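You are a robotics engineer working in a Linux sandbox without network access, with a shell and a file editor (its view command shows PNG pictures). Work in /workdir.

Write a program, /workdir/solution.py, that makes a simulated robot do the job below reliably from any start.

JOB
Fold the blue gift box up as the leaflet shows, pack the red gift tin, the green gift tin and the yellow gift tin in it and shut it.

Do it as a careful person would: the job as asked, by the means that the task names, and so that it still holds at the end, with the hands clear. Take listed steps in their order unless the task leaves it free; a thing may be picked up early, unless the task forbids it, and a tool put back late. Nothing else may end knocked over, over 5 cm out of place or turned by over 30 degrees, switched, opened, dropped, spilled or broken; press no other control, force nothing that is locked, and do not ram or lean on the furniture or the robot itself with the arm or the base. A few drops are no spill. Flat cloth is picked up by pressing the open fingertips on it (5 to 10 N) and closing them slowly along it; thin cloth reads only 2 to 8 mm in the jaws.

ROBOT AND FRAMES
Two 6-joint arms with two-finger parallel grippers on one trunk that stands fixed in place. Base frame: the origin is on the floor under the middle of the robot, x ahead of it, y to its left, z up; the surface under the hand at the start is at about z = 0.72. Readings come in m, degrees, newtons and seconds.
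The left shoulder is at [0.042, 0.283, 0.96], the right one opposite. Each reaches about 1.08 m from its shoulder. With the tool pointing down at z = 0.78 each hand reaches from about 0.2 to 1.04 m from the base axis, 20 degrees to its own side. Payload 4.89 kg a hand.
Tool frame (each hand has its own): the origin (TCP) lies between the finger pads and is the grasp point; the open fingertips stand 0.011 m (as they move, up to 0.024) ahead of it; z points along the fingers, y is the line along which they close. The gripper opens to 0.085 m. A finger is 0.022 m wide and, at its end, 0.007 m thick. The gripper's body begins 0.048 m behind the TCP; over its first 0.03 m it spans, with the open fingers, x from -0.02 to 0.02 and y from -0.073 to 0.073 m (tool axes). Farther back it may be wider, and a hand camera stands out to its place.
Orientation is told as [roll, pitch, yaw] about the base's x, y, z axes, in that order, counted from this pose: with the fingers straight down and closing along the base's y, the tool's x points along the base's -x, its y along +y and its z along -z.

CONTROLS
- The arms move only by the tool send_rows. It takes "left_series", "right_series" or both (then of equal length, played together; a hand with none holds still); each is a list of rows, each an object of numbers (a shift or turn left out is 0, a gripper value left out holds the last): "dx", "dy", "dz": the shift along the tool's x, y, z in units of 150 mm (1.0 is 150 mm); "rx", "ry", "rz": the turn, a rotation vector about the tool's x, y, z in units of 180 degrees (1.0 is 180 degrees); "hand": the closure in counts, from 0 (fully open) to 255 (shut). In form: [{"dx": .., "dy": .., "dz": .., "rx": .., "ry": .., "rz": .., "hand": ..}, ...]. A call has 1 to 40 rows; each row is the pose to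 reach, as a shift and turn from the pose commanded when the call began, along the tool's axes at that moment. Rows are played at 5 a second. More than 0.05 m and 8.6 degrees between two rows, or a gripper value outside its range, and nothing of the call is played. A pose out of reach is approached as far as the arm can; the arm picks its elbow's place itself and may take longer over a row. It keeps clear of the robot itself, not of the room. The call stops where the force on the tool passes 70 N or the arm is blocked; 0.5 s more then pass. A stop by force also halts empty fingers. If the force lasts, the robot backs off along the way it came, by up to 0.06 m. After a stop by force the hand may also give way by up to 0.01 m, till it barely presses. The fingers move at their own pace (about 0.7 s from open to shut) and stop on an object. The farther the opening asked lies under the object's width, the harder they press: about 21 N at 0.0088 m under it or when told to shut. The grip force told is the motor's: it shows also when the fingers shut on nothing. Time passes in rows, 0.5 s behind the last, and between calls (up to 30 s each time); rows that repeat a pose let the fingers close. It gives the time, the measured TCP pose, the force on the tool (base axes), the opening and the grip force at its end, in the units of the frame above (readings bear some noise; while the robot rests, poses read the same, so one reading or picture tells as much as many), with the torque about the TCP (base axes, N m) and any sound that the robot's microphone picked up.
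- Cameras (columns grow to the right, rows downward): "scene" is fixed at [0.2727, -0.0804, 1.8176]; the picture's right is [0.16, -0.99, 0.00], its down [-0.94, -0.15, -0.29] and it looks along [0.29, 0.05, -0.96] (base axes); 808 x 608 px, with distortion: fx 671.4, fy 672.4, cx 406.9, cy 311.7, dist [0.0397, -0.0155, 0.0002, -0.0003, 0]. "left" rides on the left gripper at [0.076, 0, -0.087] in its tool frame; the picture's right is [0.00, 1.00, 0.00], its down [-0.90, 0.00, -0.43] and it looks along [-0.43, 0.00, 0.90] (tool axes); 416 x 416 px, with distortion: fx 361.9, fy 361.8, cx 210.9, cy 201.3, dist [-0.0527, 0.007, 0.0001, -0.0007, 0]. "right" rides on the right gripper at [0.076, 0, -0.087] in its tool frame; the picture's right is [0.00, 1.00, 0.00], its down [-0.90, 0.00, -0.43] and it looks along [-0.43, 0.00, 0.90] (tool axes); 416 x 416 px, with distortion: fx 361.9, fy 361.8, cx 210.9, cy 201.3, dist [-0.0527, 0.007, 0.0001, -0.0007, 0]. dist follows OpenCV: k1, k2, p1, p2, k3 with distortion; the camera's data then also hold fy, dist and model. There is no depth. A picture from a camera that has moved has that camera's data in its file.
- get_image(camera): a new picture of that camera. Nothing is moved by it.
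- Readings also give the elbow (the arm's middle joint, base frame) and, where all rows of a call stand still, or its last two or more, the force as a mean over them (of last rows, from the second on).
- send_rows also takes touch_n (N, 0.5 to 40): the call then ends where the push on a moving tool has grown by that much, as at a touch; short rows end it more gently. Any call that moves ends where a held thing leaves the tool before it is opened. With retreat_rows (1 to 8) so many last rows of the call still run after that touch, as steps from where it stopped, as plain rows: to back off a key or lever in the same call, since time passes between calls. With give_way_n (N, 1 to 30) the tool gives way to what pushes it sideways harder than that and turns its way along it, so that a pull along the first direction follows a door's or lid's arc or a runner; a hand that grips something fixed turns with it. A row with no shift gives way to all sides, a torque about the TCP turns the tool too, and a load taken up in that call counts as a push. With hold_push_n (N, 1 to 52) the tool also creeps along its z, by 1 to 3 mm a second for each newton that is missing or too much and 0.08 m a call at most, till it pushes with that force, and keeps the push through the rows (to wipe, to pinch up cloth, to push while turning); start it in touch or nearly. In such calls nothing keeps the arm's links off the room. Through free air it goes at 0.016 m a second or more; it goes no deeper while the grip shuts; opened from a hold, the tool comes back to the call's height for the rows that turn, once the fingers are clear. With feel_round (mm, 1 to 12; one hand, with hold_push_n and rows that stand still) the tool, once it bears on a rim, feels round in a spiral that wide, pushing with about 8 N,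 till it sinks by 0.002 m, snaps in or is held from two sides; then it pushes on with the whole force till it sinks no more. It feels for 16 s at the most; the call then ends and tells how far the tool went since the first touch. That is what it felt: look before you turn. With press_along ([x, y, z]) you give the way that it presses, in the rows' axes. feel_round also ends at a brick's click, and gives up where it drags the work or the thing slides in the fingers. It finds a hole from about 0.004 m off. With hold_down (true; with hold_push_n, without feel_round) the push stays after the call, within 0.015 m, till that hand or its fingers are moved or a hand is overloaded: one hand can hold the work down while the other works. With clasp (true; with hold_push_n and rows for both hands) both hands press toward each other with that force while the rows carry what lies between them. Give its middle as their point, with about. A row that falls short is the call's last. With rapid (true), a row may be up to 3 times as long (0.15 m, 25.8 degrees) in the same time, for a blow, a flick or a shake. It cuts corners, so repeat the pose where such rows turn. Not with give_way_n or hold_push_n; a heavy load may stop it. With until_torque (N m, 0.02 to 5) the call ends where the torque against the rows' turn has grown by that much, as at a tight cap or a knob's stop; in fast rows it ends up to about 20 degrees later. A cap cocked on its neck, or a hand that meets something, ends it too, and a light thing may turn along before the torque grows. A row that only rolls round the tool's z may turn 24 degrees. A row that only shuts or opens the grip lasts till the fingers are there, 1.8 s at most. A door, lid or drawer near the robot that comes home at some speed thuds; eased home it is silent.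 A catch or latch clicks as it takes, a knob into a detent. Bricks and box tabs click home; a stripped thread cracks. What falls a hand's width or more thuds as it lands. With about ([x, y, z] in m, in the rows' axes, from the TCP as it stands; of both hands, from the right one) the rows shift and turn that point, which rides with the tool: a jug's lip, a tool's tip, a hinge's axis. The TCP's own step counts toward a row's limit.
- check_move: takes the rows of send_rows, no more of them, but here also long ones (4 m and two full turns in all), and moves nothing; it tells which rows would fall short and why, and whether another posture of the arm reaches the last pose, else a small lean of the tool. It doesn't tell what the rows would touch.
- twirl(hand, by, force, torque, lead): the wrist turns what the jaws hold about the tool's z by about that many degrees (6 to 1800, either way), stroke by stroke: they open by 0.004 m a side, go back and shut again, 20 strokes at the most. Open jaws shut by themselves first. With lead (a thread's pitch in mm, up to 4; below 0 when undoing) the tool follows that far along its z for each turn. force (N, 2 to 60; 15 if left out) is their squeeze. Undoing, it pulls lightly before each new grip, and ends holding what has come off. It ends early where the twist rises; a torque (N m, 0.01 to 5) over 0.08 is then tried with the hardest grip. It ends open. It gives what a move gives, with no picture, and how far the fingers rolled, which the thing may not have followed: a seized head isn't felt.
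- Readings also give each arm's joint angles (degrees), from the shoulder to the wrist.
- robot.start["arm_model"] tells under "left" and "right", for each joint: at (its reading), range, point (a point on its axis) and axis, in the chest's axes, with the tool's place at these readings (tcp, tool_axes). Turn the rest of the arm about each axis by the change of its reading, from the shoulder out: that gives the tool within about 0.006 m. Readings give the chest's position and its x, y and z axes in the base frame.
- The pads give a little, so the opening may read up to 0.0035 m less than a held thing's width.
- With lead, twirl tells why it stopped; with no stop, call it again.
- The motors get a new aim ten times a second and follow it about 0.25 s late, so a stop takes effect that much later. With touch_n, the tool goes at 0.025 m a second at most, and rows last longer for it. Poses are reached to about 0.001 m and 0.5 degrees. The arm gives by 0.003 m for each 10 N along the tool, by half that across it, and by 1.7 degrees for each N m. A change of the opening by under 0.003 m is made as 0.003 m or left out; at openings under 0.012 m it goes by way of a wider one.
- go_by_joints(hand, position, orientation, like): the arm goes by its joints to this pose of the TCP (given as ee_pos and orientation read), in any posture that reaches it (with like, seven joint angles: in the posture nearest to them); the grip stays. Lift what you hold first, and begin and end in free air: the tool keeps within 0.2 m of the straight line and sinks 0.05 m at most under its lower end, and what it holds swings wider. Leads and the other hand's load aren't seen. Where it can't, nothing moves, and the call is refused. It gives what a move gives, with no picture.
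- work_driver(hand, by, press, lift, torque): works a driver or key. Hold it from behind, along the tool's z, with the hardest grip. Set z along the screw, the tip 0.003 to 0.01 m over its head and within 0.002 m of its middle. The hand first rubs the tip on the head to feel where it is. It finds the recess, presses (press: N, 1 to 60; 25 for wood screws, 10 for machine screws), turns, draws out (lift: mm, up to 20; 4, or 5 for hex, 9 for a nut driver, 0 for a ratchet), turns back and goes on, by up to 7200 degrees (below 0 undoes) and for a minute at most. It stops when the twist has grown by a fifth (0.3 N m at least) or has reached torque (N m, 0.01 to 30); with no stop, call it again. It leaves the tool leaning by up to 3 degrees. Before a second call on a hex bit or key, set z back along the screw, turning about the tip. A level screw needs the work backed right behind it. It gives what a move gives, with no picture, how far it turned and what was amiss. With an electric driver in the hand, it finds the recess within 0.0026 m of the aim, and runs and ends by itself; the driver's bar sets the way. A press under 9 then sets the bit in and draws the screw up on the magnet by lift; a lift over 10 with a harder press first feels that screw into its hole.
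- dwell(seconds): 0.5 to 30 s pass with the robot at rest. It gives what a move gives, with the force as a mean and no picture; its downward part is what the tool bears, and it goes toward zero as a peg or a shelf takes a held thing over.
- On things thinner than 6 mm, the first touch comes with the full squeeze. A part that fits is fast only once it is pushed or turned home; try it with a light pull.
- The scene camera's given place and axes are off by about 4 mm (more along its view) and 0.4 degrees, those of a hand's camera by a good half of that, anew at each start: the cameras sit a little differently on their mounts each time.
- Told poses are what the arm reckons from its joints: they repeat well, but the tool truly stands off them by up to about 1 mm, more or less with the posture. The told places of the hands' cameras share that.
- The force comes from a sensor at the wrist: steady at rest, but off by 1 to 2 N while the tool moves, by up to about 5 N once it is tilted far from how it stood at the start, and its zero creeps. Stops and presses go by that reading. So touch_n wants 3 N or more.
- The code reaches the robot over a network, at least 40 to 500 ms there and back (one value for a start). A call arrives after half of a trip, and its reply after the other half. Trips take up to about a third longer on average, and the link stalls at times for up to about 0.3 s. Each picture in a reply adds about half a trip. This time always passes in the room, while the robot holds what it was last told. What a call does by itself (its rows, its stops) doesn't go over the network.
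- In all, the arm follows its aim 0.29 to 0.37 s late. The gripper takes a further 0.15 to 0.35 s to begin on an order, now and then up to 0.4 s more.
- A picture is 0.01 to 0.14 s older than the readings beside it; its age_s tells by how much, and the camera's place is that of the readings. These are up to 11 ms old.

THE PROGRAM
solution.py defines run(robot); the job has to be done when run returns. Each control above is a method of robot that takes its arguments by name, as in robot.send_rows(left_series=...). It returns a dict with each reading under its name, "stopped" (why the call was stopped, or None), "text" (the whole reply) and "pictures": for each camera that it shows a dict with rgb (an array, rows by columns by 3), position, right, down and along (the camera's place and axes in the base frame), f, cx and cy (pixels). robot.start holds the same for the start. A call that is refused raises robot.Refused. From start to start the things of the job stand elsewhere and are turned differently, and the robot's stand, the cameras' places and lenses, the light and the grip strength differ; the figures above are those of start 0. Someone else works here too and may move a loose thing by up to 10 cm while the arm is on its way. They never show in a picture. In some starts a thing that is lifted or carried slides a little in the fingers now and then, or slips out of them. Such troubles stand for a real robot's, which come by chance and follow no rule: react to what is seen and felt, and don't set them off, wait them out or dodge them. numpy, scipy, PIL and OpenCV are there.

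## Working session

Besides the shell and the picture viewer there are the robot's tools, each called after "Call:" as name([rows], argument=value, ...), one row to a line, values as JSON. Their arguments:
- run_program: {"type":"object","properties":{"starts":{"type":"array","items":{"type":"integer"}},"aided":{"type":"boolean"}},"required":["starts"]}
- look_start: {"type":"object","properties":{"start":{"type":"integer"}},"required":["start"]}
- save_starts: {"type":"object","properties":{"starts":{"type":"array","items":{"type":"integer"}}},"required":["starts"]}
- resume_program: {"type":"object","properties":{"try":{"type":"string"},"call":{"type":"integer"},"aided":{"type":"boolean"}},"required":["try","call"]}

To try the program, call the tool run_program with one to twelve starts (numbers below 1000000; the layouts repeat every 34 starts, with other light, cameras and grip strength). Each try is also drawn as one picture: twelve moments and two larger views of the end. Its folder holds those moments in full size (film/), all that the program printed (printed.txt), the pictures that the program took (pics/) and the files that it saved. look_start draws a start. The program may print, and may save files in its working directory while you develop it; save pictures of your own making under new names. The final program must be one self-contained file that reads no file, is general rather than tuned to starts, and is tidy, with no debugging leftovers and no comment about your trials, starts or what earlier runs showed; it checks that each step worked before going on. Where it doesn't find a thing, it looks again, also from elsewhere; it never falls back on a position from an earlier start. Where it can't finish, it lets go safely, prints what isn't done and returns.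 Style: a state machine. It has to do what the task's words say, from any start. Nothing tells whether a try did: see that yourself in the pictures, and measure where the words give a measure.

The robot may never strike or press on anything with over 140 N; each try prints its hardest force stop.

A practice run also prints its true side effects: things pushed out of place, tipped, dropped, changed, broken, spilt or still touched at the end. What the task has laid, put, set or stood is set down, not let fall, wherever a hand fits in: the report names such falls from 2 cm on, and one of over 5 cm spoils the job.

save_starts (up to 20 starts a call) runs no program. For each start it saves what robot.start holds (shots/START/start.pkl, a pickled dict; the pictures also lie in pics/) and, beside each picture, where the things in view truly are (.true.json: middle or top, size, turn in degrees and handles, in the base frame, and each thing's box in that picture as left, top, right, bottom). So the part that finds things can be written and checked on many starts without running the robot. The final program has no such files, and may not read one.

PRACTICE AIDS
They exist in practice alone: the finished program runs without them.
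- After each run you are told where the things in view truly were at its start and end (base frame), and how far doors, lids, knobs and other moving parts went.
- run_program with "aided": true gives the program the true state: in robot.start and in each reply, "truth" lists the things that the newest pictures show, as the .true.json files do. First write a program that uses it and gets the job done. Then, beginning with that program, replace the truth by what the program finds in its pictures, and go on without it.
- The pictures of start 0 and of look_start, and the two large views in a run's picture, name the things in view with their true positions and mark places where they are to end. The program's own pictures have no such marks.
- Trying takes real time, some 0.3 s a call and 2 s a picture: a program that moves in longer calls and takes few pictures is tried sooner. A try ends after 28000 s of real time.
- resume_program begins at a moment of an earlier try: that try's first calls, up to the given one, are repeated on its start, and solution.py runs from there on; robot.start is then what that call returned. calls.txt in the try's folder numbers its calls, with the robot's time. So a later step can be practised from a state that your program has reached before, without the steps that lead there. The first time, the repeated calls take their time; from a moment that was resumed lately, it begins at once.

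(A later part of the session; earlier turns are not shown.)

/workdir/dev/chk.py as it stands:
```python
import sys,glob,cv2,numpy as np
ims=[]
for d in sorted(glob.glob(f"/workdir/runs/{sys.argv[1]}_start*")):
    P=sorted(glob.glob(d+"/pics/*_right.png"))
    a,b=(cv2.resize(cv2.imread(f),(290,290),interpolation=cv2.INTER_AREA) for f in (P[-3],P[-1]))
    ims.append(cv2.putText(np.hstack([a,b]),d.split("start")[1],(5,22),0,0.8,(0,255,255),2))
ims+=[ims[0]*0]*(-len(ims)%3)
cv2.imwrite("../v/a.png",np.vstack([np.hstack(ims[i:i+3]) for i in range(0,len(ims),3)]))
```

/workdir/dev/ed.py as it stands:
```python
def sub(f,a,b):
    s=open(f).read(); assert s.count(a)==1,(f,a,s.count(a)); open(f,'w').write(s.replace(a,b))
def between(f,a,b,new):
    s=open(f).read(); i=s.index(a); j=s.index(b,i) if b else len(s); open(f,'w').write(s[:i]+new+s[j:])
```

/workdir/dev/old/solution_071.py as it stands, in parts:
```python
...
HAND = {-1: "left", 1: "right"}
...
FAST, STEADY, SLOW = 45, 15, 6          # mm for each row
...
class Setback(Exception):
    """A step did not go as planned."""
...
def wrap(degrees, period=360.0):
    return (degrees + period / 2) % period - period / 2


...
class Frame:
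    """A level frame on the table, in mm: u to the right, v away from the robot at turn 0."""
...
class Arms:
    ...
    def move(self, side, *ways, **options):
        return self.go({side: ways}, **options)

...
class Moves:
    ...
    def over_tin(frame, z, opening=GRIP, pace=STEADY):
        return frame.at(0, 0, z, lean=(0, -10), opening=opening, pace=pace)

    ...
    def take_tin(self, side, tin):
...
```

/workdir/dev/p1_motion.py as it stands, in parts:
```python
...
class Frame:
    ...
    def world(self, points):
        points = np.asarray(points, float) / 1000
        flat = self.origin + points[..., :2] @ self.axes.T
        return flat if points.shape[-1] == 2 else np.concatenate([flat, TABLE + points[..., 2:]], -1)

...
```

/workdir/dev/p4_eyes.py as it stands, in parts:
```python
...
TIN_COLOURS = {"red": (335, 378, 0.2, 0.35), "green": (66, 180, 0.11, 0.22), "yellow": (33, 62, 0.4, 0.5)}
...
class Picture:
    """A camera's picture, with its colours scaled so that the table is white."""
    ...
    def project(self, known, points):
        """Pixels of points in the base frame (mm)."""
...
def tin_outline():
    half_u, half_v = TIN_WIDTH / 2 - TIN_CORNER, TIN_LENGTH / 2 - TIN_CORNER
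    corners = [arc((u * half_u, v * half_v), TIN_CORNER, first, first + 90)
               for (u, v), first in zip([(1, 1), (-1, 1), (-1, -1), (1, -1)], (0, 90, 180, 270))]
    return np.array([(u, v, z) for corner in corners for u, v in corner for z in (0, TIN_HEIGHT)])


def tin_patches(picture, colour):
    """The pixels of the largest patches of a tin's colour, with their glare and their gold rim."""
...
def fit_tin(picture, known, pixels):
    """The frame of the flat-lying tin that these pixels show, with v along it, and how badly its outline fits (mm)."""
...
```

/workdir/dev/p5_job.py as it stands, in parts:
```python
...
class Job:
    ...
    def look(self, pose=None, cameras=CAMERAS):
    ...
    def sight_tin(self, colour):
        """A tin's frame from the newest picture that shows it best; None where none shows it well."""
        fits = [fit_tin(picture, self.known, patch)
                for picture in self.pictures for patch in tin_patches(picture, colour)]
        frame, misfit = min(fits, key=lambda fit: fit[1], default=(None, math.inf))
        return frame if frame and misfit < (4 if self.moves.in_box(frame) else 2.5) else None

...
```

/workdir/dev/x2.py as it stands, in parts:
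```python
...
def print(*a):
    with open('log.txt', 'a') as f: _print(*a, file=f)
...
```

```bash
cd /workdir/dev; python3 chk.py 071; ls ../runs/071_start403/pics | tail -12
```

```text
283_right.json
283_right.png
290_left.json
290_left.png
294_scene.json
294_scene.png
295_left.json
295_left.png
296_right.json
296_right.png
303_left.json
303_left.png
```

View /workdir/v/a.png

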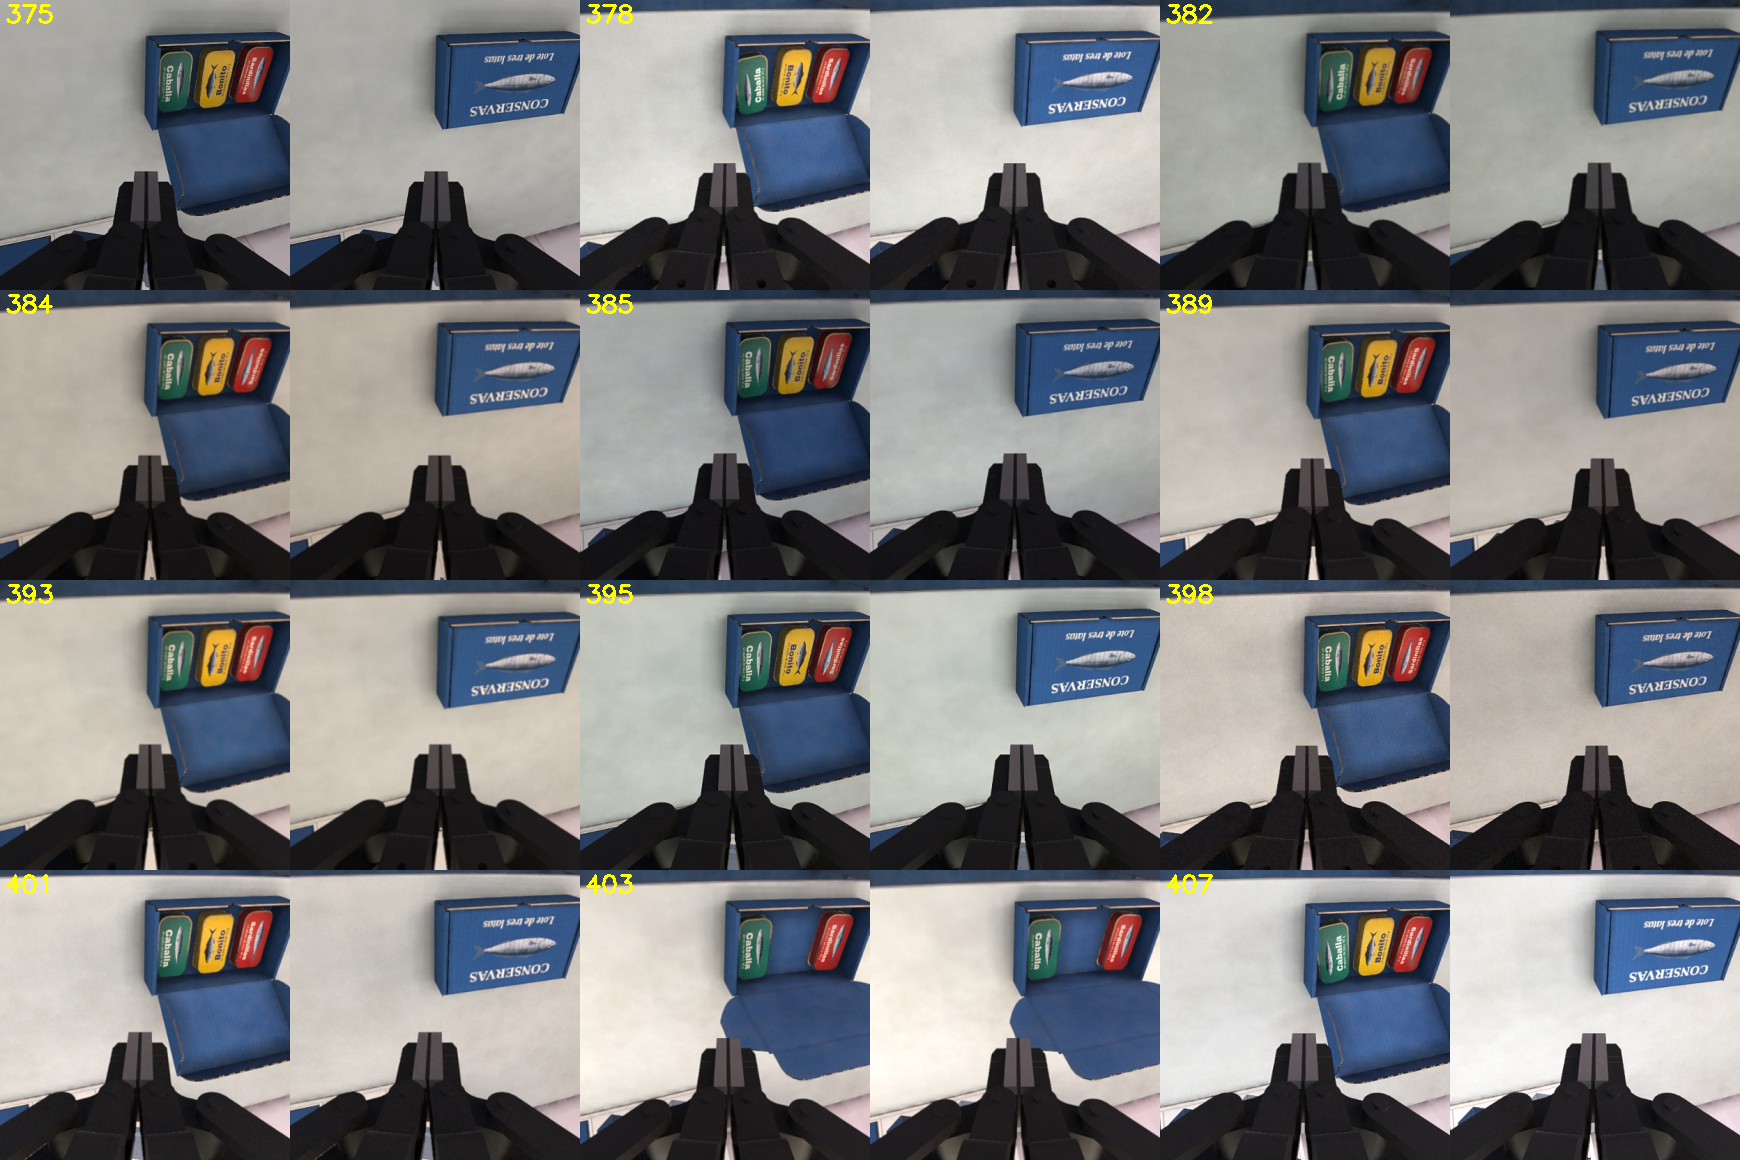

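```bash
cd /workdir/dev; cat > lib1.py <<'EOF'
import sys, numpy as np, types, json, cv2, glob
def module():
    src="".join(open("/workdir/dev/"+f).read() for f in "p1_motion.py p2_model.py p3_fold.py p4_eyes.py".split())
    S=types.ModuleType("S"); exec(src,S.__dict__); return S
S=module()
def load(f):
    d=json.load(open(f[:-4]+".json")); d["rgb"]=cv2.imread(f)[...,::-1]
    return S.Picture(f[:-4].split("_")[-1],d)
EOF
cat ../runs/071_start403/pics/303_left.json | tr -d '\n ' | cut -c1-500; echo; python3 - <<'EOF'
from lib1 import *
f="/workdir/runs/071_start403/pics/303_left.png"; p=load(f); im=cv2.imread(f); o=im.copy()
for px in S.tin_patches(p,"yellow"):
    fr,mis=S.fit_tin(p,{},px); print(len(px),fr.origin,fr.turn,mis); o[px[:,1],px[:,0]]=(255,0,255)
    for q in p.project({},fr.world(S.tin_outline())*1000): cv2.circle(o,tuple(np.int32(q)),1,(0,255,0),-1)
cv2.imwrite("../v/a.png",cv2.resize(np.hstack([im,o]),None,fx=1.5,fy=1.5))
EOF
```

```text
{"position":[0.5427,0.2878,0.917],"right":[-0.2248,0.9744,-0.0019],"down":[0.7929,0.1841,0.581],"along":[0.5664,0.1291,-0.8139],"f":361.9,"cx":210.9,"cy":201.3,"fy":361.8,"dist":[-0.0527,0.007,0.0001,-0.0007,0],"model":"radial","age_s":0.021}

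13923 [0.6274885  0.30323682] 10.245239433356346 2.5520062091079163
```

View /workdir/v/a.png

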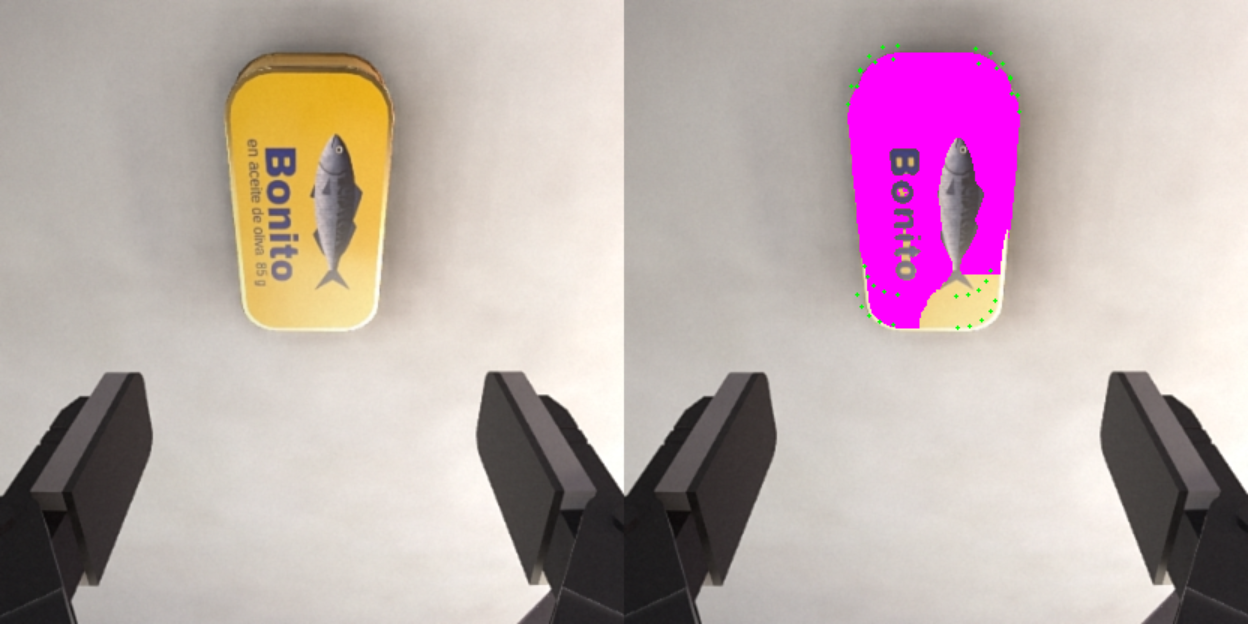

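```bash
cd /workdir/dev; python3 - <<'EOF'
from ed import *
between("p4_eyes.py","def tin_patches(","def fit_tin(",'''def tin_patches(picture, colour):
    """The pixels of the largest patches of a tin's colour and its gold rim, without and with what glare has paled."""
    def hued(first, last, saturation):
        return np.uint8(((picture.hue - first) % 360 < last - first) & (picture.saturation > saturation)
                        & (picture.saturation * picture.value > 0.04))

    first, last, faint, strong = TIN_COLOURS[colour]
    for least in (faint, faint / 2):
        own = hued(first, last, least)
        if colour == "yellow":
            own = cv2.morphologyEx(own, cv2.MORPH_OPEN, np.ones((3, 3)))
        labels = cv2.connectedComponents(cv2.morphologyEx(own, cv2.MORPH_CLOSE, np.ones((5, 5))))[1]
        for label, count in collections.Counter(labels[hued(first, last, strong) * labels > 0]).most_common(3):
            patch = np.uint8(labels == label)
            rim = 1 + 2 * round(math.sqrt(patch.sum()) / 28 + 0.3)
            if count > 40 and patch.sum() > 120:
                yield np.argwhere(patch | cv2.dilate(patch, np.ones((rim, rim))) & hued(-25, 185, 0.2))[:, ::-1]


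''')
between("p5_job.py","        for _ in range(4):\n            self.arms.move(side, *[self.moves.over_tin","        raise Setback(f\"the {colour} tin is no longer",'''        for height in (110, 130, 180, 240):
            self.arms.move(side, *[self.moves.over_tin(tin, height, 74, FAST)] * 2)
            self.look(cameras=[HAND[side]])
            if seen := self.sight_tin(colour):
                aimed, tin = tin, Frame(*seen.origin, tin.turn + wrap(seen.turn - tin.turn, 180))
                if np.linalg.norm(tin.origin - aimed.origin) < 0.015:
                    self.moves.take_tin(side, tin)
                    return side, tin
''')
EOF
cat > t14.py <<'EOF'
from lib1 import *
import pickle, multiprocessing as mp, time
O=types.ModuleType("O"); exec(open("old/solution_071.py").read(),O.__dict__)
def sight(M,pics,known,c):
    fits=[M.fit_tin(p,known,px) for p in pics for px in M.tin_patches(p,c)]
    return min(fits,key=lambda f:f[1],default=(None,99))
def job(f):
    e=pickle.load(open(f,"rb"))
    if e["state"] not in ("pack","clear_tins","survey"): return []
    P=[S.Picture(c,{**d,"rgb":cv2.imdecode(d["png"],1)}) for c,d in e["pictures"]]; out=[]
    for c in S.TIN_COLOURS:
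        t=e["truth"].get(c+" gift tin"); r=[]
        for M in (O,S):
            t0=time.process_time(); fr,mis=sight(M,P,e["known"],c)
            r+=[mis, np.linalg.norm(fr.origin-t["centre"][:2])*1000 if fr and t else 999, abs(S.wrap(fr.turn-t["yaw"],180)) if fr and t else 99, time.process_time()-t0]
        out.append((f[14:],c,len(P)==1 and P[0].camera!="scene",bool(t),r))
    return out
if __name__=="__main__":
    R=sum(mp.Pool(4).map(job,sorted(glob.glob("/workdir/runs/0[23]*/look_*.pkl"))),[])
    for close in (True,False):
        A=np.array([r[4] for r in R if r[2]==close and r[3]])
        for k,n in ((0,"old"),(4,"new")):
            ok=A[:,k]<2.5; print("close" if close else "wide",n,ok.sum(),"/",len(A),"mis",np.percentile(A[ok,k],[50,95]).round(2),"pos",np.percentile(A[ok,k+1],[50,95,100]).round(1),"turn",np.percentile(A[ok,k+2],[50,95,100]).round(1),"cpu",A[:,k+3].max().round(1))
    for r in R:
        if r[4][4]<4 and r[4][5]>r[4][1]+3 or r[4][4]<2.5 and r[4][5]>15: print(r[:4],np.round(r[4],1))
EOF
OMP_NUM_THREADS=1 python3 t14.py; python3 - <<'EOF'
from lib1 import *
p=load("/workdir/runs/071_start403/pics/303_left.png")
for px in S.tin_patches(p,"yellow"):
    fr,mis=S.fit_tin(p,{},px); print(len(px),fr.origin,fr.turn,mis)
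EOF
```

```text
close old 97 / 381 mis [0.39 1.41] pos [1.  2.4 2.9] turn [0.3 1.2 2.1] cpu 0.2
close new 100 / 381 mis [0.37 1.5 ] pos [  1.    2.7 709.6] turn [ 0.4  1.3 81.8] cpu 0.3
wide old 414 / 450 mis [0.53 0.91] pos [ 2.2 10.8 17.4] turn [0.4 1.3 2.9] cpu 0.3
wide new 414 / 450 mis [0.53 0.91] pos [ 2.1 10.8 17.4] turn [0.4 1.3 2.9] cpu 0.4
('027_start36/look_000.pkl', 'yellow', False, True) [ 1.  15.8  0.7  0.   1.  15.8  0.7  0.1]
('027_start58/look_000.pkl', 'green', False, True) [ 0.5 17.4  0.1  0.   0.5 17.4  0.1  0.1]
('027_start58/look_001.pkl', 'green', False, True) [ 0.5 17.2  0.   0.1  0.5 17.2  0.   0.1]
('027_start58/look_001.pkl', 'yellow', False, True) [ 0.5 16.1  0.3  0.1  0.5 16.1  0.3  0.1]
('028_start70/look_002.pkl', 'yellow', True, True) [ 99.  999.   99.    0.    1.8 709.6  81.8   0. ]
('028_start80/look_001.pkl', 'green', False, True) [ 0.9 16.1  0.3  0.   0.9 16.1  0.3  0.1]
('034_start115/look_023.pkl', 'yellow', True, True) [3.550e+01 6.599e+02 6.310e+01 0.000e+00 2.200e+00 6.646e+02 7.050e+01
 1.000e-01]
('034_start115/look_025.pkl', 'yellow', True, True) [3.600e+01 6.209e+02 5.810e+01 0.000e+00 2.100e+00 6.258e+02 6.500e+01
 1.000e-01]
('034_start119/look_000.pkl', 'red', False, True) [ 0.6 16.8  1.   0.   0.5 16.8  0.3  0.1]
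('034_start119/look_000.pkl', 'green', False, True) [ 0.6 17.   0.3  0.   0.6 17.   0.3  0.1]
('034_start119/look_000.pkl', 'yellow', False, True) [ 0.6 16.1  0.3  0.   0.6 16.1  0.3  0.1]
('034_start119/look_001.pkl', 'red', False, True) [ 0.6 16.7  1.1  0.1  0.5 16.8  0.3  0.1]
('034_start119/look_001.pkl', 'green', False, True) [ 0.9 16.9  0.4  0.1  0.9 16.9  0.4  0.1]
13923 [0.6274885  0.30323682] 10.245239433356346 2.5520062091079163
15823 [0.6284106  0.30442454] 12.241806839763399 0.47312582339353515
```

```bash
cd /workdir/dev; ls; cat p4_eyes.py; cat t14.py; cat lib1.py
```

```text
build.sh
cam.py
chk.py
crop.py
drv.py
e1.py
e2.py
e3.py
e4.py
e5.py
e6.py
e7.py
e8.py
ed.py
g1.py
lib0.py
lib1.py
lint.py
mk.sh
mk7.sh
mk8.sh
mont.py
old
p1_motion.py
p2_model.py
p3_fold.py
p4_eyes.py
p5_job.py
probe.py
pv.py
ref.npy
res.py
sim.py
snaps.py
st_back.pkl
st_ears.pkl
st_flap.pkl
st_folded.pkl
st_pressed.pkl
st_roll.pkl
t1.py
t10.py
t11.py
t12.py
t13.py
t14.py
t2.py
t3.py
t4.py
t5.py
t6.py
t7.py
t8.py
t9.py
v1.py
v10.py
v11.py
v12.py
v13.py
v2.py
v3.py
v4.py
v5.py
v6.py
v7.py
v8.py
v9.py
vlib.py
x0.py
x1.py
x2.py
x3.py
xa.py
xb.py
xb2.py


# ---------------------------------------------------------------- seeing
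# What is known of the box is a dict: "x", "y" (mm) and "turn" of its frame, the angle of each crease by its
# panel's name, and under (camera, 0 to 5) the small error of each camera's mount (mm, degrees).

CAMERAS = ("scene", "left", "right")
MOUNT_SPREAD = {(camera, index): size * (1.0 if camera == "scene" else 0.55)
                for camera in CAMERAS for index, size in enumerate((3, 3, 5, 0.35, 0.35, 0.35))}
POSE_SPREAD = {"x": 30, "y": 30, "turn": 10}
# First and last hue, and the saturation that all of a tin's patch has and that its core has.
TIN_COLOURS = {"red": (335, 378, 0.2, 0.35), "green": (66, 180, 0.11, 0.22), "yellow": (33, 62, 0.4, 0.5)}


def frame_of(known):
    return Frame(known["x"] / 1000, known["y"] / 1000, known["turn"])


class Picture:
    """A camera's picture, with its colours scaled so that the table is white."""

    def __init__(self, camera, data):
        self.camera, self.data = camera, data
        rgb = cv2.GaussianBlur(np.float32(data["rgb"]), (0, 0), 0.6)
        dimmest = rgb.min(2)
        self.rgb = rgb / np.median(rgb[dimmest > 0.8 * np.percentile(dimmest, 92)], axis=0)
        red, green, blue = cv2.split(self.rgb)
        self.shade = np.log(green + blue + 0.05)
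        self.pale = (red - 0.6 * blue) / 0.4            # 1 on the table and on cut edges, below 0 on blue card
        self.hue, self.saturation, self.value = cv2.split(cv2.cvtColor(self.rgb, cv2.COLOR_RGB2HSV))
        self.blue = (red < 0.65 * blue) & (red < 0.5) & (blue > 0.12)
        self.bare = (self.saturation < 0.17) & (self.value > 0.55)

    def pose(self, known):
        mount = np.array([known.get((self.camera, index), 0.0) for index in range(6)])
        axes = np.array([self.data[name] for name in ("right", "down", "along")], float)
        return 1000 * np.array(self.data["position"]) + mount[:3] @ axes, cv2.Rodrigues(np.radians(mount[3:]))[0] @ axes

    def project(self, known, points):
        """Pixels of points in the base frame (mm)."""
        eye, axes = self.pose(known)
        x, y, depth = np.moveaxis((points - eye) @ axes.T, -1, 0)
        x, y = x / np.maximum(depth, 1), y / np.maximum(depth, 1)
        k1, k2, p1, p2, k3 = self.data.get("dist", [0] * 5)
        r2 = np.minimum(x * x + y * y, 1.5)
        radial = 1 + r2 * (k1 + r2 * (k2 + r2 * k3))
        x, y = x * radial + 2 * p1 * x * y + p2 * (r2 + 2 * x * x), y * radial + p1 * (r2 + 2 * y * y) + 2 * p2 * x * y
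        fx, fy = self.data["f"], self.data.get("fy", self.data["f"])
        return np.stack([fx * x + self.data["cx"], fy * y + self.data["cy"]], -1)

    def on_level(self, known, pixels, height=0.0):
        """Roughly where the lines of sight through pixels meet a level above the table (mm)."""
        eye, axes = self.pose(known)
        rays = (np.asarray(pixels) - (self.data["cx"], self.data["cy"])) / self.data["f"] @ axes[:2] + axes[2]
        return eye[:2] + rays[..., :2] * (1000 * TABLE + height - eye[2]) / np.minimum(rays[..., 2:], -1e-3)

    def sample(self, layer, pixels, outside=np.nan):
        pixels = np.float32(pixels)
        return cv2.remap(np.float32(layer), pixels[..., 0], pixels[..., 1], cv2.INTER_LINEAR, borderValue=outside)

    def from_above(self, known, layer, points, outside=np.nan):
        """A layer's values at a grid of points (m) on the table."""
        points = np.pad(points, ((0, 0), (0, 0), (0, 1)), constant_values=TABLE)
        return self.sample(layer, self.project(known, points * 1000), outside)

    def edges(self, known, panels=tuple(BLANK.panels)):
        """The outline points of these panels that are in view and at which the card ends: their indices, their
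        places on the card's near face when flat, their pixels and the outward direction in the picture."""
        turns, shifts = BLANK.folded(frame_of(known), known)
        eye = self.pose(known)[0]
        index = np.flatnonzero(np.isin(list(BLANK.panels), panels)[BLANK.owners])
        facing = np.sign(np.einsum("pi,pi->p", turns[..., 2], eye - shifts))
        flat = BLANK.points[index] + np.outer(facing[BLANK.owners[index]], UPRIGHT * CARD / 2)
        normal = BLANK.normals[index]
        point, beyond, along = (BLANK.placed(turns, shifts, index, flat + step)
                                for step in (0, 4 * normal, np.cross(normal, UPRIGHT)))
        pixel = self.project(known, point)
        outward = (self.project(known, along) - pixel) @ [[0, 1], [-1, 0]]
        outward *= np.sign(np.sum(outward * (self.project(known, beyond) - pixel), 1))[:, None]
        outward /= np.linalg.norm(outward, axis=1, keepdims=True) + 1e-9
        cut = BLANK.cut[index]
        seen = ((BLANK.first_hit(turns, shifts, eye, point) < 3)
                & (cut | np.isinf(BLANK.first_hit(turns, shifts, eye, beyond)))
                & np.all((pixel > 3) & (pixel < np.array(self.pale.shape[::-1]) - 4), 1))
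        seen &= cut | (spatial.KDTree(pixel[seen & cut]).query(pixel)[0] > 7)       # no edge counts twice
        return index[seen], flat[seen], pixel[seen], outward[seen]

    def find_edges(self, pixel, outward, reach):
        """Looks along each direction for where the blue ends: how far off that is (pixels), and how clearly."""
        if not len(pixel):
            return np.zeros(0), np.zeros(0)
        steps = np.arange(-reach - 1.5, reach + 1.75, 0.5)
        pale = np.minimum(self.sample(self.pale, pixel[:, None] + steps[:, None] * outward[:, None]), 1.0)
        from_blue = np.minimum(pale, np.roll(pale, 1, 1))[:, :-4] < 0.15
        rise = np.nan_to_num((pale[:, 4:] - pale[:, :-4]) * from_blue)
        steps = steps[2:-2]
        best = np.argmax(rise * np.exp(-0.5 * (steps / (0.8 * reach)) ** 2), 1)
        weight = np.maximum(rise, 0) ** 2 * (np.abs(steps - steps[best, None]) <= 1) + 1e-12
        return weight @ steps / weight.sum(1), np.clip(rise[np.arange(len(best)), best] / 0.25 - 0.6, 0, 1)

    def contrast(self, pixel, outward, reach):
        """How clearly the card's shade changes across each of these places, from -0.5 to 0.5."""
        if not len(pixel):
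            return np.zeros(0)
        lines = pixel[:, None] + np.arange(-reach - 1.5, reach + 1.6)[:, None] * outward[:, None]
        along = (outward @ [[0, 1], [-1, 0]])[:, None]
        shade = np.mean([self.sample(self.shade, lines + step * along) for step in (-2, 0, 2)], 0)
        change = np.nan_to_num(np.abs(shade[:, 3:] - shade[:, :-3]).max(1))
        return self.sample(self.blue, lines, 0).max(1) * (np.clip(change / 0.2, 0, 1) - 0.5)


def fit_box(pictures, known, spread, reaches, panels=tuple(BLANK.panels)):
    """Fits the figures named in spread to these panels' edges, which are sought within ever fewer pixels."""
    names, sigma = list(spread), np.array(list(spread.values()), float)
    prior = np.array([0.0 if name in MOUNT_SPREAD else known.get(name, 0.0) for name in names])
    values = np.array([known.get(name, 0.0) for name in names], float)

    def misfit(trial):
        trial = {**known, **dict(zip(names, trial))}
        placing = BLANK.folded(frame_of(trial), trial)
        return np.concatenate([((view.project(trial, BLANK.placed(*placing, index, flat)) - pixel) * outward).sum(1)
                               for view, (index, flat, pixel, outward) in zip(pictures, edges)])

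    for reach in reaches:
        edges = [picture.edges(known, panels) for picture in pictures]
        off, clear = np.concatenate([view.find_edges(*edge[2:], reach) for view, edge in zip(pictures, edges)], 1)
        slopes = np.transpose([misfit(values + step) / 0.05 for step in 0.05 * np.eye(len(names))])
        change = np.zeros(len(names))
        for scale in (reach, reach / 2, reach / 4, reach / 4):
            weighted = slopes.T * clear / (1 + ((slopes @ change - off) / scale) ** 2) ** 2
            change = np.linalg.solve(weighted @ slopes + np.diag(sigma ** -2),
                                     weighted @ off + (prior - values) / sigma ** 2)
        values += change
        known = {**known, **dict(zip(names, values))}
    return known


def support(pictures, known):
    """How many outline points show as edges, and how many are in view."""
    off, clear = np.concatenate([picture.find_edges(*picture.edges(known)[2:], 1.5) for picture in pictures], 1)
    return np.sum(clear / (1 + (off / 1.5) ** 2)), len(clear)


def search_box(pictures, known, table, shift, turn):
    """Poses, within that far of the known one, with blue just inside the card's outline and table just outside."""
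    index = np.flatnonzero(BLANK.cut)[::3]
    inside, outside = (BLANK.points[index] + step * BLANK.normals[index] for step in (-8, 8))
    here, at_origin = (BLANK.folded(frame, known) for frame in (frame_of(known), Frame(0, 0, 0)))
    probes = []
    for picture in pictures:
        pixels = np.moveaxis(np.indices(picture.blue.shape)[::-1], 0, -1)
        u, v = np.moveaxis(table.local(picture.on_level(known, pixels) / 1000), -1, 0)
        card = picture.blue & (v > 0) & (abs(u) < 500)
        free = np.isinf(BLANK.first_hit(*here, picture.pose(known)[0], BLANK.placed(*here, index, outside)))
        pair = [(cv2.GaussianBlur(np.float32(layer), (0, 0), 2), BLANK.placed(*at_origin, index, flat)[free])
                for layer, flat in ((card, inside), (picture.bare, outside))]
        probes.append((picture, pair))

    def best_by_angle(middle, shift, shift_step, turn, turn_step):
        xs, ys = (sweep(middle[name] - shift, middle[name] + shift, shift_step) for name in "xy")
        places = np.array([(x, y, 0) for x in xs for y in ys])
        found = []
        for angle in sweep(middle["turn"] - turn, middle["turn"] + turn, turn_step):
            turned = turn_of(angle, 0, 0).apply
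            score = sum(np.prod([picture.sample(layer, picture.project(known, places[:, None] + turned(points)), 0)
                                 for layer, points in pair], 0).sum(1) for picture, pair in probes)
            found.append((score.max(), dict(zip(POSE_SPREAD, (*places[score.argmax(), :2], wrap(angle))))))
        return [pose for _, pose in sorted(found, key=lambda pair: -pair[0])]

    poses = []
    for pose in best_by_angle(known, shift, 10, turn, 5):
        if len(poses) < 4 and all(abs(wrap(pose["turn"] - other["turn"])) > 20 for other in poses):
            poses.append(best_by_angle(pose, 16, 4, 6, 2)[0])
    return [{**known, **pose} for pose in poses]


def span(name, first, last):
    """The angles among which to seek one crease."""
    return [{name: angle} for angle in sweep(first, last, 2 if name in ("back", "lid") else 4)]


def choose_angles(pictures, known, choices, reach):
    """Of several settings of some creases, the one at which the panels that they carry show best."""
    carried = BLANK.carried_by(choices[0])

    def score(angles):
        total = 0.0
        for picture in pictures:
            pixel, outward = picture.edges({**known, **angles}, carried)[2:]
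            off, clear = picture.find_edges(pixel, outward, reach + 0.5)
            total += np.sum(0.5 * clear / (1 + (off / (reach + 0.5)) ** 2) + picture.contrast(pixel, outward, reach))
        return total

    return max(choices, key=score)


def refit_box(pictures, known, table, spread, choices, scope):
    """The box as the pictures show it, sought where it was and elsewhere within that scope (mm, degrees)."""
    moved = BLANK.carried_by(["lid", *(name for angles in choices for name in angles[0])])

    def settle(trial):
        trial = fit_box(pictures, trial, POSE_SPREAD, (12, 8, 5), [name for name in BLANK.panels if name not in moved])
        for reach, reaches in ((3, (7, 4, 3)), (1, (3, 2, 2))):
            for angles in choices:
                trial = {**trial, **choose_angles(pictures, trial, angles, reach)}
            trial = fit_box(pictures, trial, spread, reaches)
        return trial

    elsewhere = [trial for trial in search_box(pictures, known, table, *scope)[:2]
                 if max(abs(wrap(trial[name] - known[name])) for name in POSE_SPREAD) > 4]
    fits = [settle(trial) for trial in (known, *elsewhere)]
    return max(fits, key=lambda fit: support(pictures, fit)[0] * (1.05 if fit is fits[0] else 1))


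def lid_by_print(pictures, known):
    """The lid's crease angle at which the print on its outside coincides in two pictures; None if there is none."""
    lid, index = BLANK.panels["lid"], list(BLANK.panels).index("lid")
    flat = lid.crease + np.stack(np.meshgrid(sweep(-85, 85, 2), sweep(15, 115, 2), [-CARD / 2]), -1)[:, :, 0]
    layers = [cv2.GaussianBlur(picture.pale, (0, 0), 1.2) for picture in pictures]
    best, found = 0.6, None
    for angle in sweep(36, 96, 1):
        turns, shifts = BLANK.folded(frame_of(known), {**known, "lid": angle})
        views = [picture.sample(layer, picture.project(known, flat @ turns[index].T + shifts[index]))
                 for picture, layer in zip(pictures, layers)]
        views = [view - cv2.blur(np.nan_to_num(view), (9, 9)) for view in views]
        for one, other in itertools.combinations(views, 2):
            both = np.isfinite(one + other)
            if both.mean() > 0.4 and (match := np.corrcoef(one[both], other[both])[0, 1]) > best:
                best, found = match, angle
    return found


def find_edge(picture, known, table, reach):
    """The frame on the table's near edge, sought within reach (mm) of the given one; None if it is not in view."""
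    vs = np.arange(-reach, reach + 1.0)
    grid = np.stack(np.meshgrid(np.arange(-480, 480.0, 6), vs), -1)
    most, found = 6, None
    for turn in table.turn + np.arange(-3, 3.1, 0.5):
        turned = Frame(*table.origin, turn)
        pale = np.clip(picture.from_above(known, picture.pale, turned.world(grid)), 0.3, 0.9)
        rise = np.nansum(np.maximum(pale[4:] - pale[:-4], 0), 1)
        if rise.max() > most:
            peak = (rise > 0.85 * rise.max()) & (abs(np.arange(len(rise)) - np.argmax(rise)) < 4)
            most, found = rise.max(), Frame(*turned.world((0, vs[2:-2][peak].mean())), turn)
    return found


def tin_outline():
    half_u, half_v = TIN_WIDTH / 2 - TIN_CORNER, TIN_LENGTH / 2 - TIN_CORNER
    corners = [arc((u * half_u, v * half_v), TIN_CORNER, first, first + 90)
               for (u, v), first in zip([(1, 1), (-1, 1), (-1, -1), (1, -1)], (0, 90, 180, 270))]
    return np.array([(u, v, z) for corner in corners for u, v in corner for z in (0, TIN_HEIGHT)])


def tin_patches(picture, colour):
    """The pixels of the largest patches of a tin's colour and its gold rim, without and with what glare has paled."""
    def hued(first, last, saturation):
        return np.uint8(((picture.hue - first) % 360 < last - first) & (picture.saturation > saturation)
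                        & (picture.saturation * picture.value > 0.04))

    first, last, faint, strong = TIN_COLOURS[colour]
    for least in (faint, faint / 2):
        own = hued(first, last, least)
        if colour == "yellow":
            own = cv2.morphologyEx(own, cv2.MORPH_OPEN, np.ones((3, 3)))
        labels = cv2.connectedComponents(cv2.morphologyEx(own, cv2.MORPH_CLOSE, np.ones((5, 5))))[1]
        for label, count in collections.Counter(labels[hued(first, last, strong) * labels > 0]).most_common(3):
            patch = np.uint8(labels == label)
            rim = 1 + 2 * round(math.sqrt(patch.sum()) / 28 + 0.3)
            if count > 40 and patch.sum() > 120:
                yield np.argwhere(patch | cv2.dilate(patch, np.ones((rim, rim))) & hued(-25, 185, 0.2))[:, ::-1]


def fit_tin(picture, known, pixels):
    """The frame of the flat-lying tin that these pixels show, with v along it, and how badly its outline fits (mm)."""
    ways = np.array([(cos(angle), sin(angle)) for angle in range(0, 360, 10)]).T
    extents, outline = (pixels @ ways).max(0), tin_outline()
    middle = picture.on_level(known, pixels.mean(0), TIN_HEIGHT)
    scale = np.linalg.norm([*middle, 1000 * TABLE] - picture.pose(known)[0]) / picture.data["f"]

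    def misfit(pose):
        points = Frame(pose[0] / 1000, pose[1] / 1000, pose[2]).world(outline) * 1000
        excess = ((picture.project(known, points) @ ways).max(0) - extents) * scale
        return excess - np.clip(np.median(excess), 0, 3)            # the rim may be missing from the patch

    fit = min((optimize.least_squares(misfit, (*middle, turn), loss="soft_l1") for turn in (0, 60, 120)),
              key=lambda fit: fit.cost)
    return Frame(*fit.x[:2] / 1000, wrap(fit.x[2], 180)), float(np.sqrt(np.mean(fit.fun ** 2)))
from lib1 import *
import pickle, multiprocessing as mp, time
O=types.ModuleType("O"); exec(open("old/solution_071.py").read(),O.__dict__)
def sight(M,pics,known,c):
    fits=[M.fit_tin(p,known,px) for p in pics for px in M.tin_patches(p,c)]
    return min(fits,key=lambda f:f[1],default=(None,99))
def job(f):
    e=pickle.load(open(f,"rb"))
    if e["state"] not in ("pack","clear_tins","survey"): return []
    P=[S.Picture(c,{**d,"rgb":cv2.imdecode(d["png"],1)}) for c,d in e["pictures"]]; out=[]
    for c in S.TIN_COLOURS:
        t=e["truth"].get(c+" gift tin"); r=[]
        for M in (O,S):
            t0=time.process_time(); fr,mis=sight(M,P,e["known"],c)
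            r+=[mis, np.linalg.norm(fr.origin-t["centre"][:2])*1000 if fr and t else 999, abs(S.wrap(fr.turn-t["yaw"],180)) if fr and t else 99, time.process_time()-t0]
        out.append((f[14:],c,len(P)==1 and P[0].camera!="scene",bool(t),r))
    return out
if __name__=="__main__":
    R=sum(mp.Pool(4).map(job,sorted(glob.glob("/workdir/runs/0[23]*/look_*.pkl"))),[])
    for close in (True,False):
        A=np.array([r[4] for r in R if r[2]==close and r[3]])
        for k,n in ((0,"old"),(4,"new")):
            ok=A[:,k]<2.5; print("close" if close else "wide",n,ok.sum(),"/",len(A),"mis",np.percentile(A[ok,k],[50,95]).round(2),"pos",np.percentile(A[ok,k+1],[50,95,100]).round(1),"turn",np.percentile(A[ok,k+2],[50,95,100]).round(1),"cpu",A[:,k+3].max().round(1))
    for r in R:
        if r[4][4]<4 and r[4][5]>r[4][1]+3 or r[4][4]<2.5 and r[4][5]>15: print(r[:4],np.round(r[4],1))
import sys, numpy as np, types, json, cv2, glob
def module():
    src="".join(open("/workdir/dev/"+f).read() for f in "p1_motion.py p2_model.py p3_fold.py p4_eyes.py".split())
    S=types.ModuleType("S"); exec(src,S.__dict__); return S
S=module()
def load(f):
    d=json.load(open(f[:-4]+".json")); d["rgb"]=cv2.imread(f)[...,::-1]
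    return S.Picture(f[:-4].split("_")[-1],d)
```

```bash
cd /workdir/dev; diff old/v71/p4_eyes.py p4_eyes.py; diff old/v71/p5_job.py p5_job.py; cat build.sh
```

```text
256c256
<     """The pixels of the largest patches of a tin's colour, with their glare and their gold rim."""
---
>     """The pixels of the largest patches of a tin's colour and its gold rim, without and with what glare has paled."""
262,270c262,271
<     own = hued(first, last, faint)
<     if colour == "yellow":
<         own = cv2.morphologyEx(own, cv2.MORPH_OPEN, np.ones((3, 3)))
<     labels = cv2.connectedComponents(cv2.morphologyEx(own, cv2.MORPH_CLOSE, np.ones((5, 5))))[1]
<     for label, count in collections.Counter(labels[hued(first, last, strong) * labels > 0]).most_common(3):
<         patch = np.uint8(labels == label)
<         rim = 1 + 2 * round(math.sqrt(patch.sum()) / 28 + 0.3)
<         if count > 40 and patch.sum() > 120:
<             yield np.argwhere(patch | cv2.dilate(patch, np.ones((rim, rim))) & hued(-25, 185, 0.2))[:, ::-1]
---
>     for least in (faint, faint / 2):
>         own = hued(first, last, least)
>         if colour == "yellow":
>             own = cv2.morphologyEx(own, cv2.MORPH_OPEN, np.ones((3, 3)))
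>         labels = cv2.connectedComponents(cv2.morphologyEx(own, cv2.MORPH_CLOSE, np.ones((5, 5))))[1]
>         for label, count in collections.Counter(labels[hued(first, last, strong) * labels > 0]).most_common(3):
>             patch = np.uint8(labels == label)
>             rim = 1 + 2 * round(math.sqrt(patch.sum()) / 28 + 0.3)
>             if count > 40 and patch.sum() > 120:
>                 yield np.argwhere(patch | cv2.dilate(patch, np.ones((rim, rim))) & hued(-25, 185, 0.2))[:, ::-1]
352,353c352,353
<         for _ in range(4):
<             self.arms.move(side, *[self.moves.over_tin(tin, 110, 74, FAST)] * 2)
---
>         for height in (110, 130, 180, 240):
>             self.arms.move(side, *[self.moves.over_tin(tin, height, 74, FAST)] * 2)
355,361c355,359
<             aimed, tin = tin, self.sight_tin(colour)
<             if not tin:
<                 break
<             tin.turn = aimed.turn + wrap(tin.turn - aimed.turn, 180)
<             if np.linalg.norm(tin.origin - aimed.origin) < 0.015:
<                 self.moves.take_tin(side, tin)
<                 return side, tin
---
>             if seen := self.sight_tin(colour):
>                 aimed, tin = tin, Frame(*seen.origin, tin.turn + wrap(seen.turn - tin.turn, 180))
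>                 if np.linalg.norm(tin.origin - aimed.origin) < 0.015:
>                     self.moves.take_tin(side, tin)
>                     return side, tin
#!/bin/bash
# build.sh            -> plain solution ; build.sh STOP TIME CORRECT -> with harness
cd /workdir/dev; cat p1_motion.py p2_model.py p3_fold.py p4_eyes.py p5_job.py > ../solution.py
if [ -n "$1" ]; then cat x2.py >> ../solution.py; echo "STOP_AT, TIME_LIMIT, CORRECT = '$1', $2, $3" >> ../solution.py; fi
python3 -m py_compile ../solution.py && wc -l ../solution.py
```

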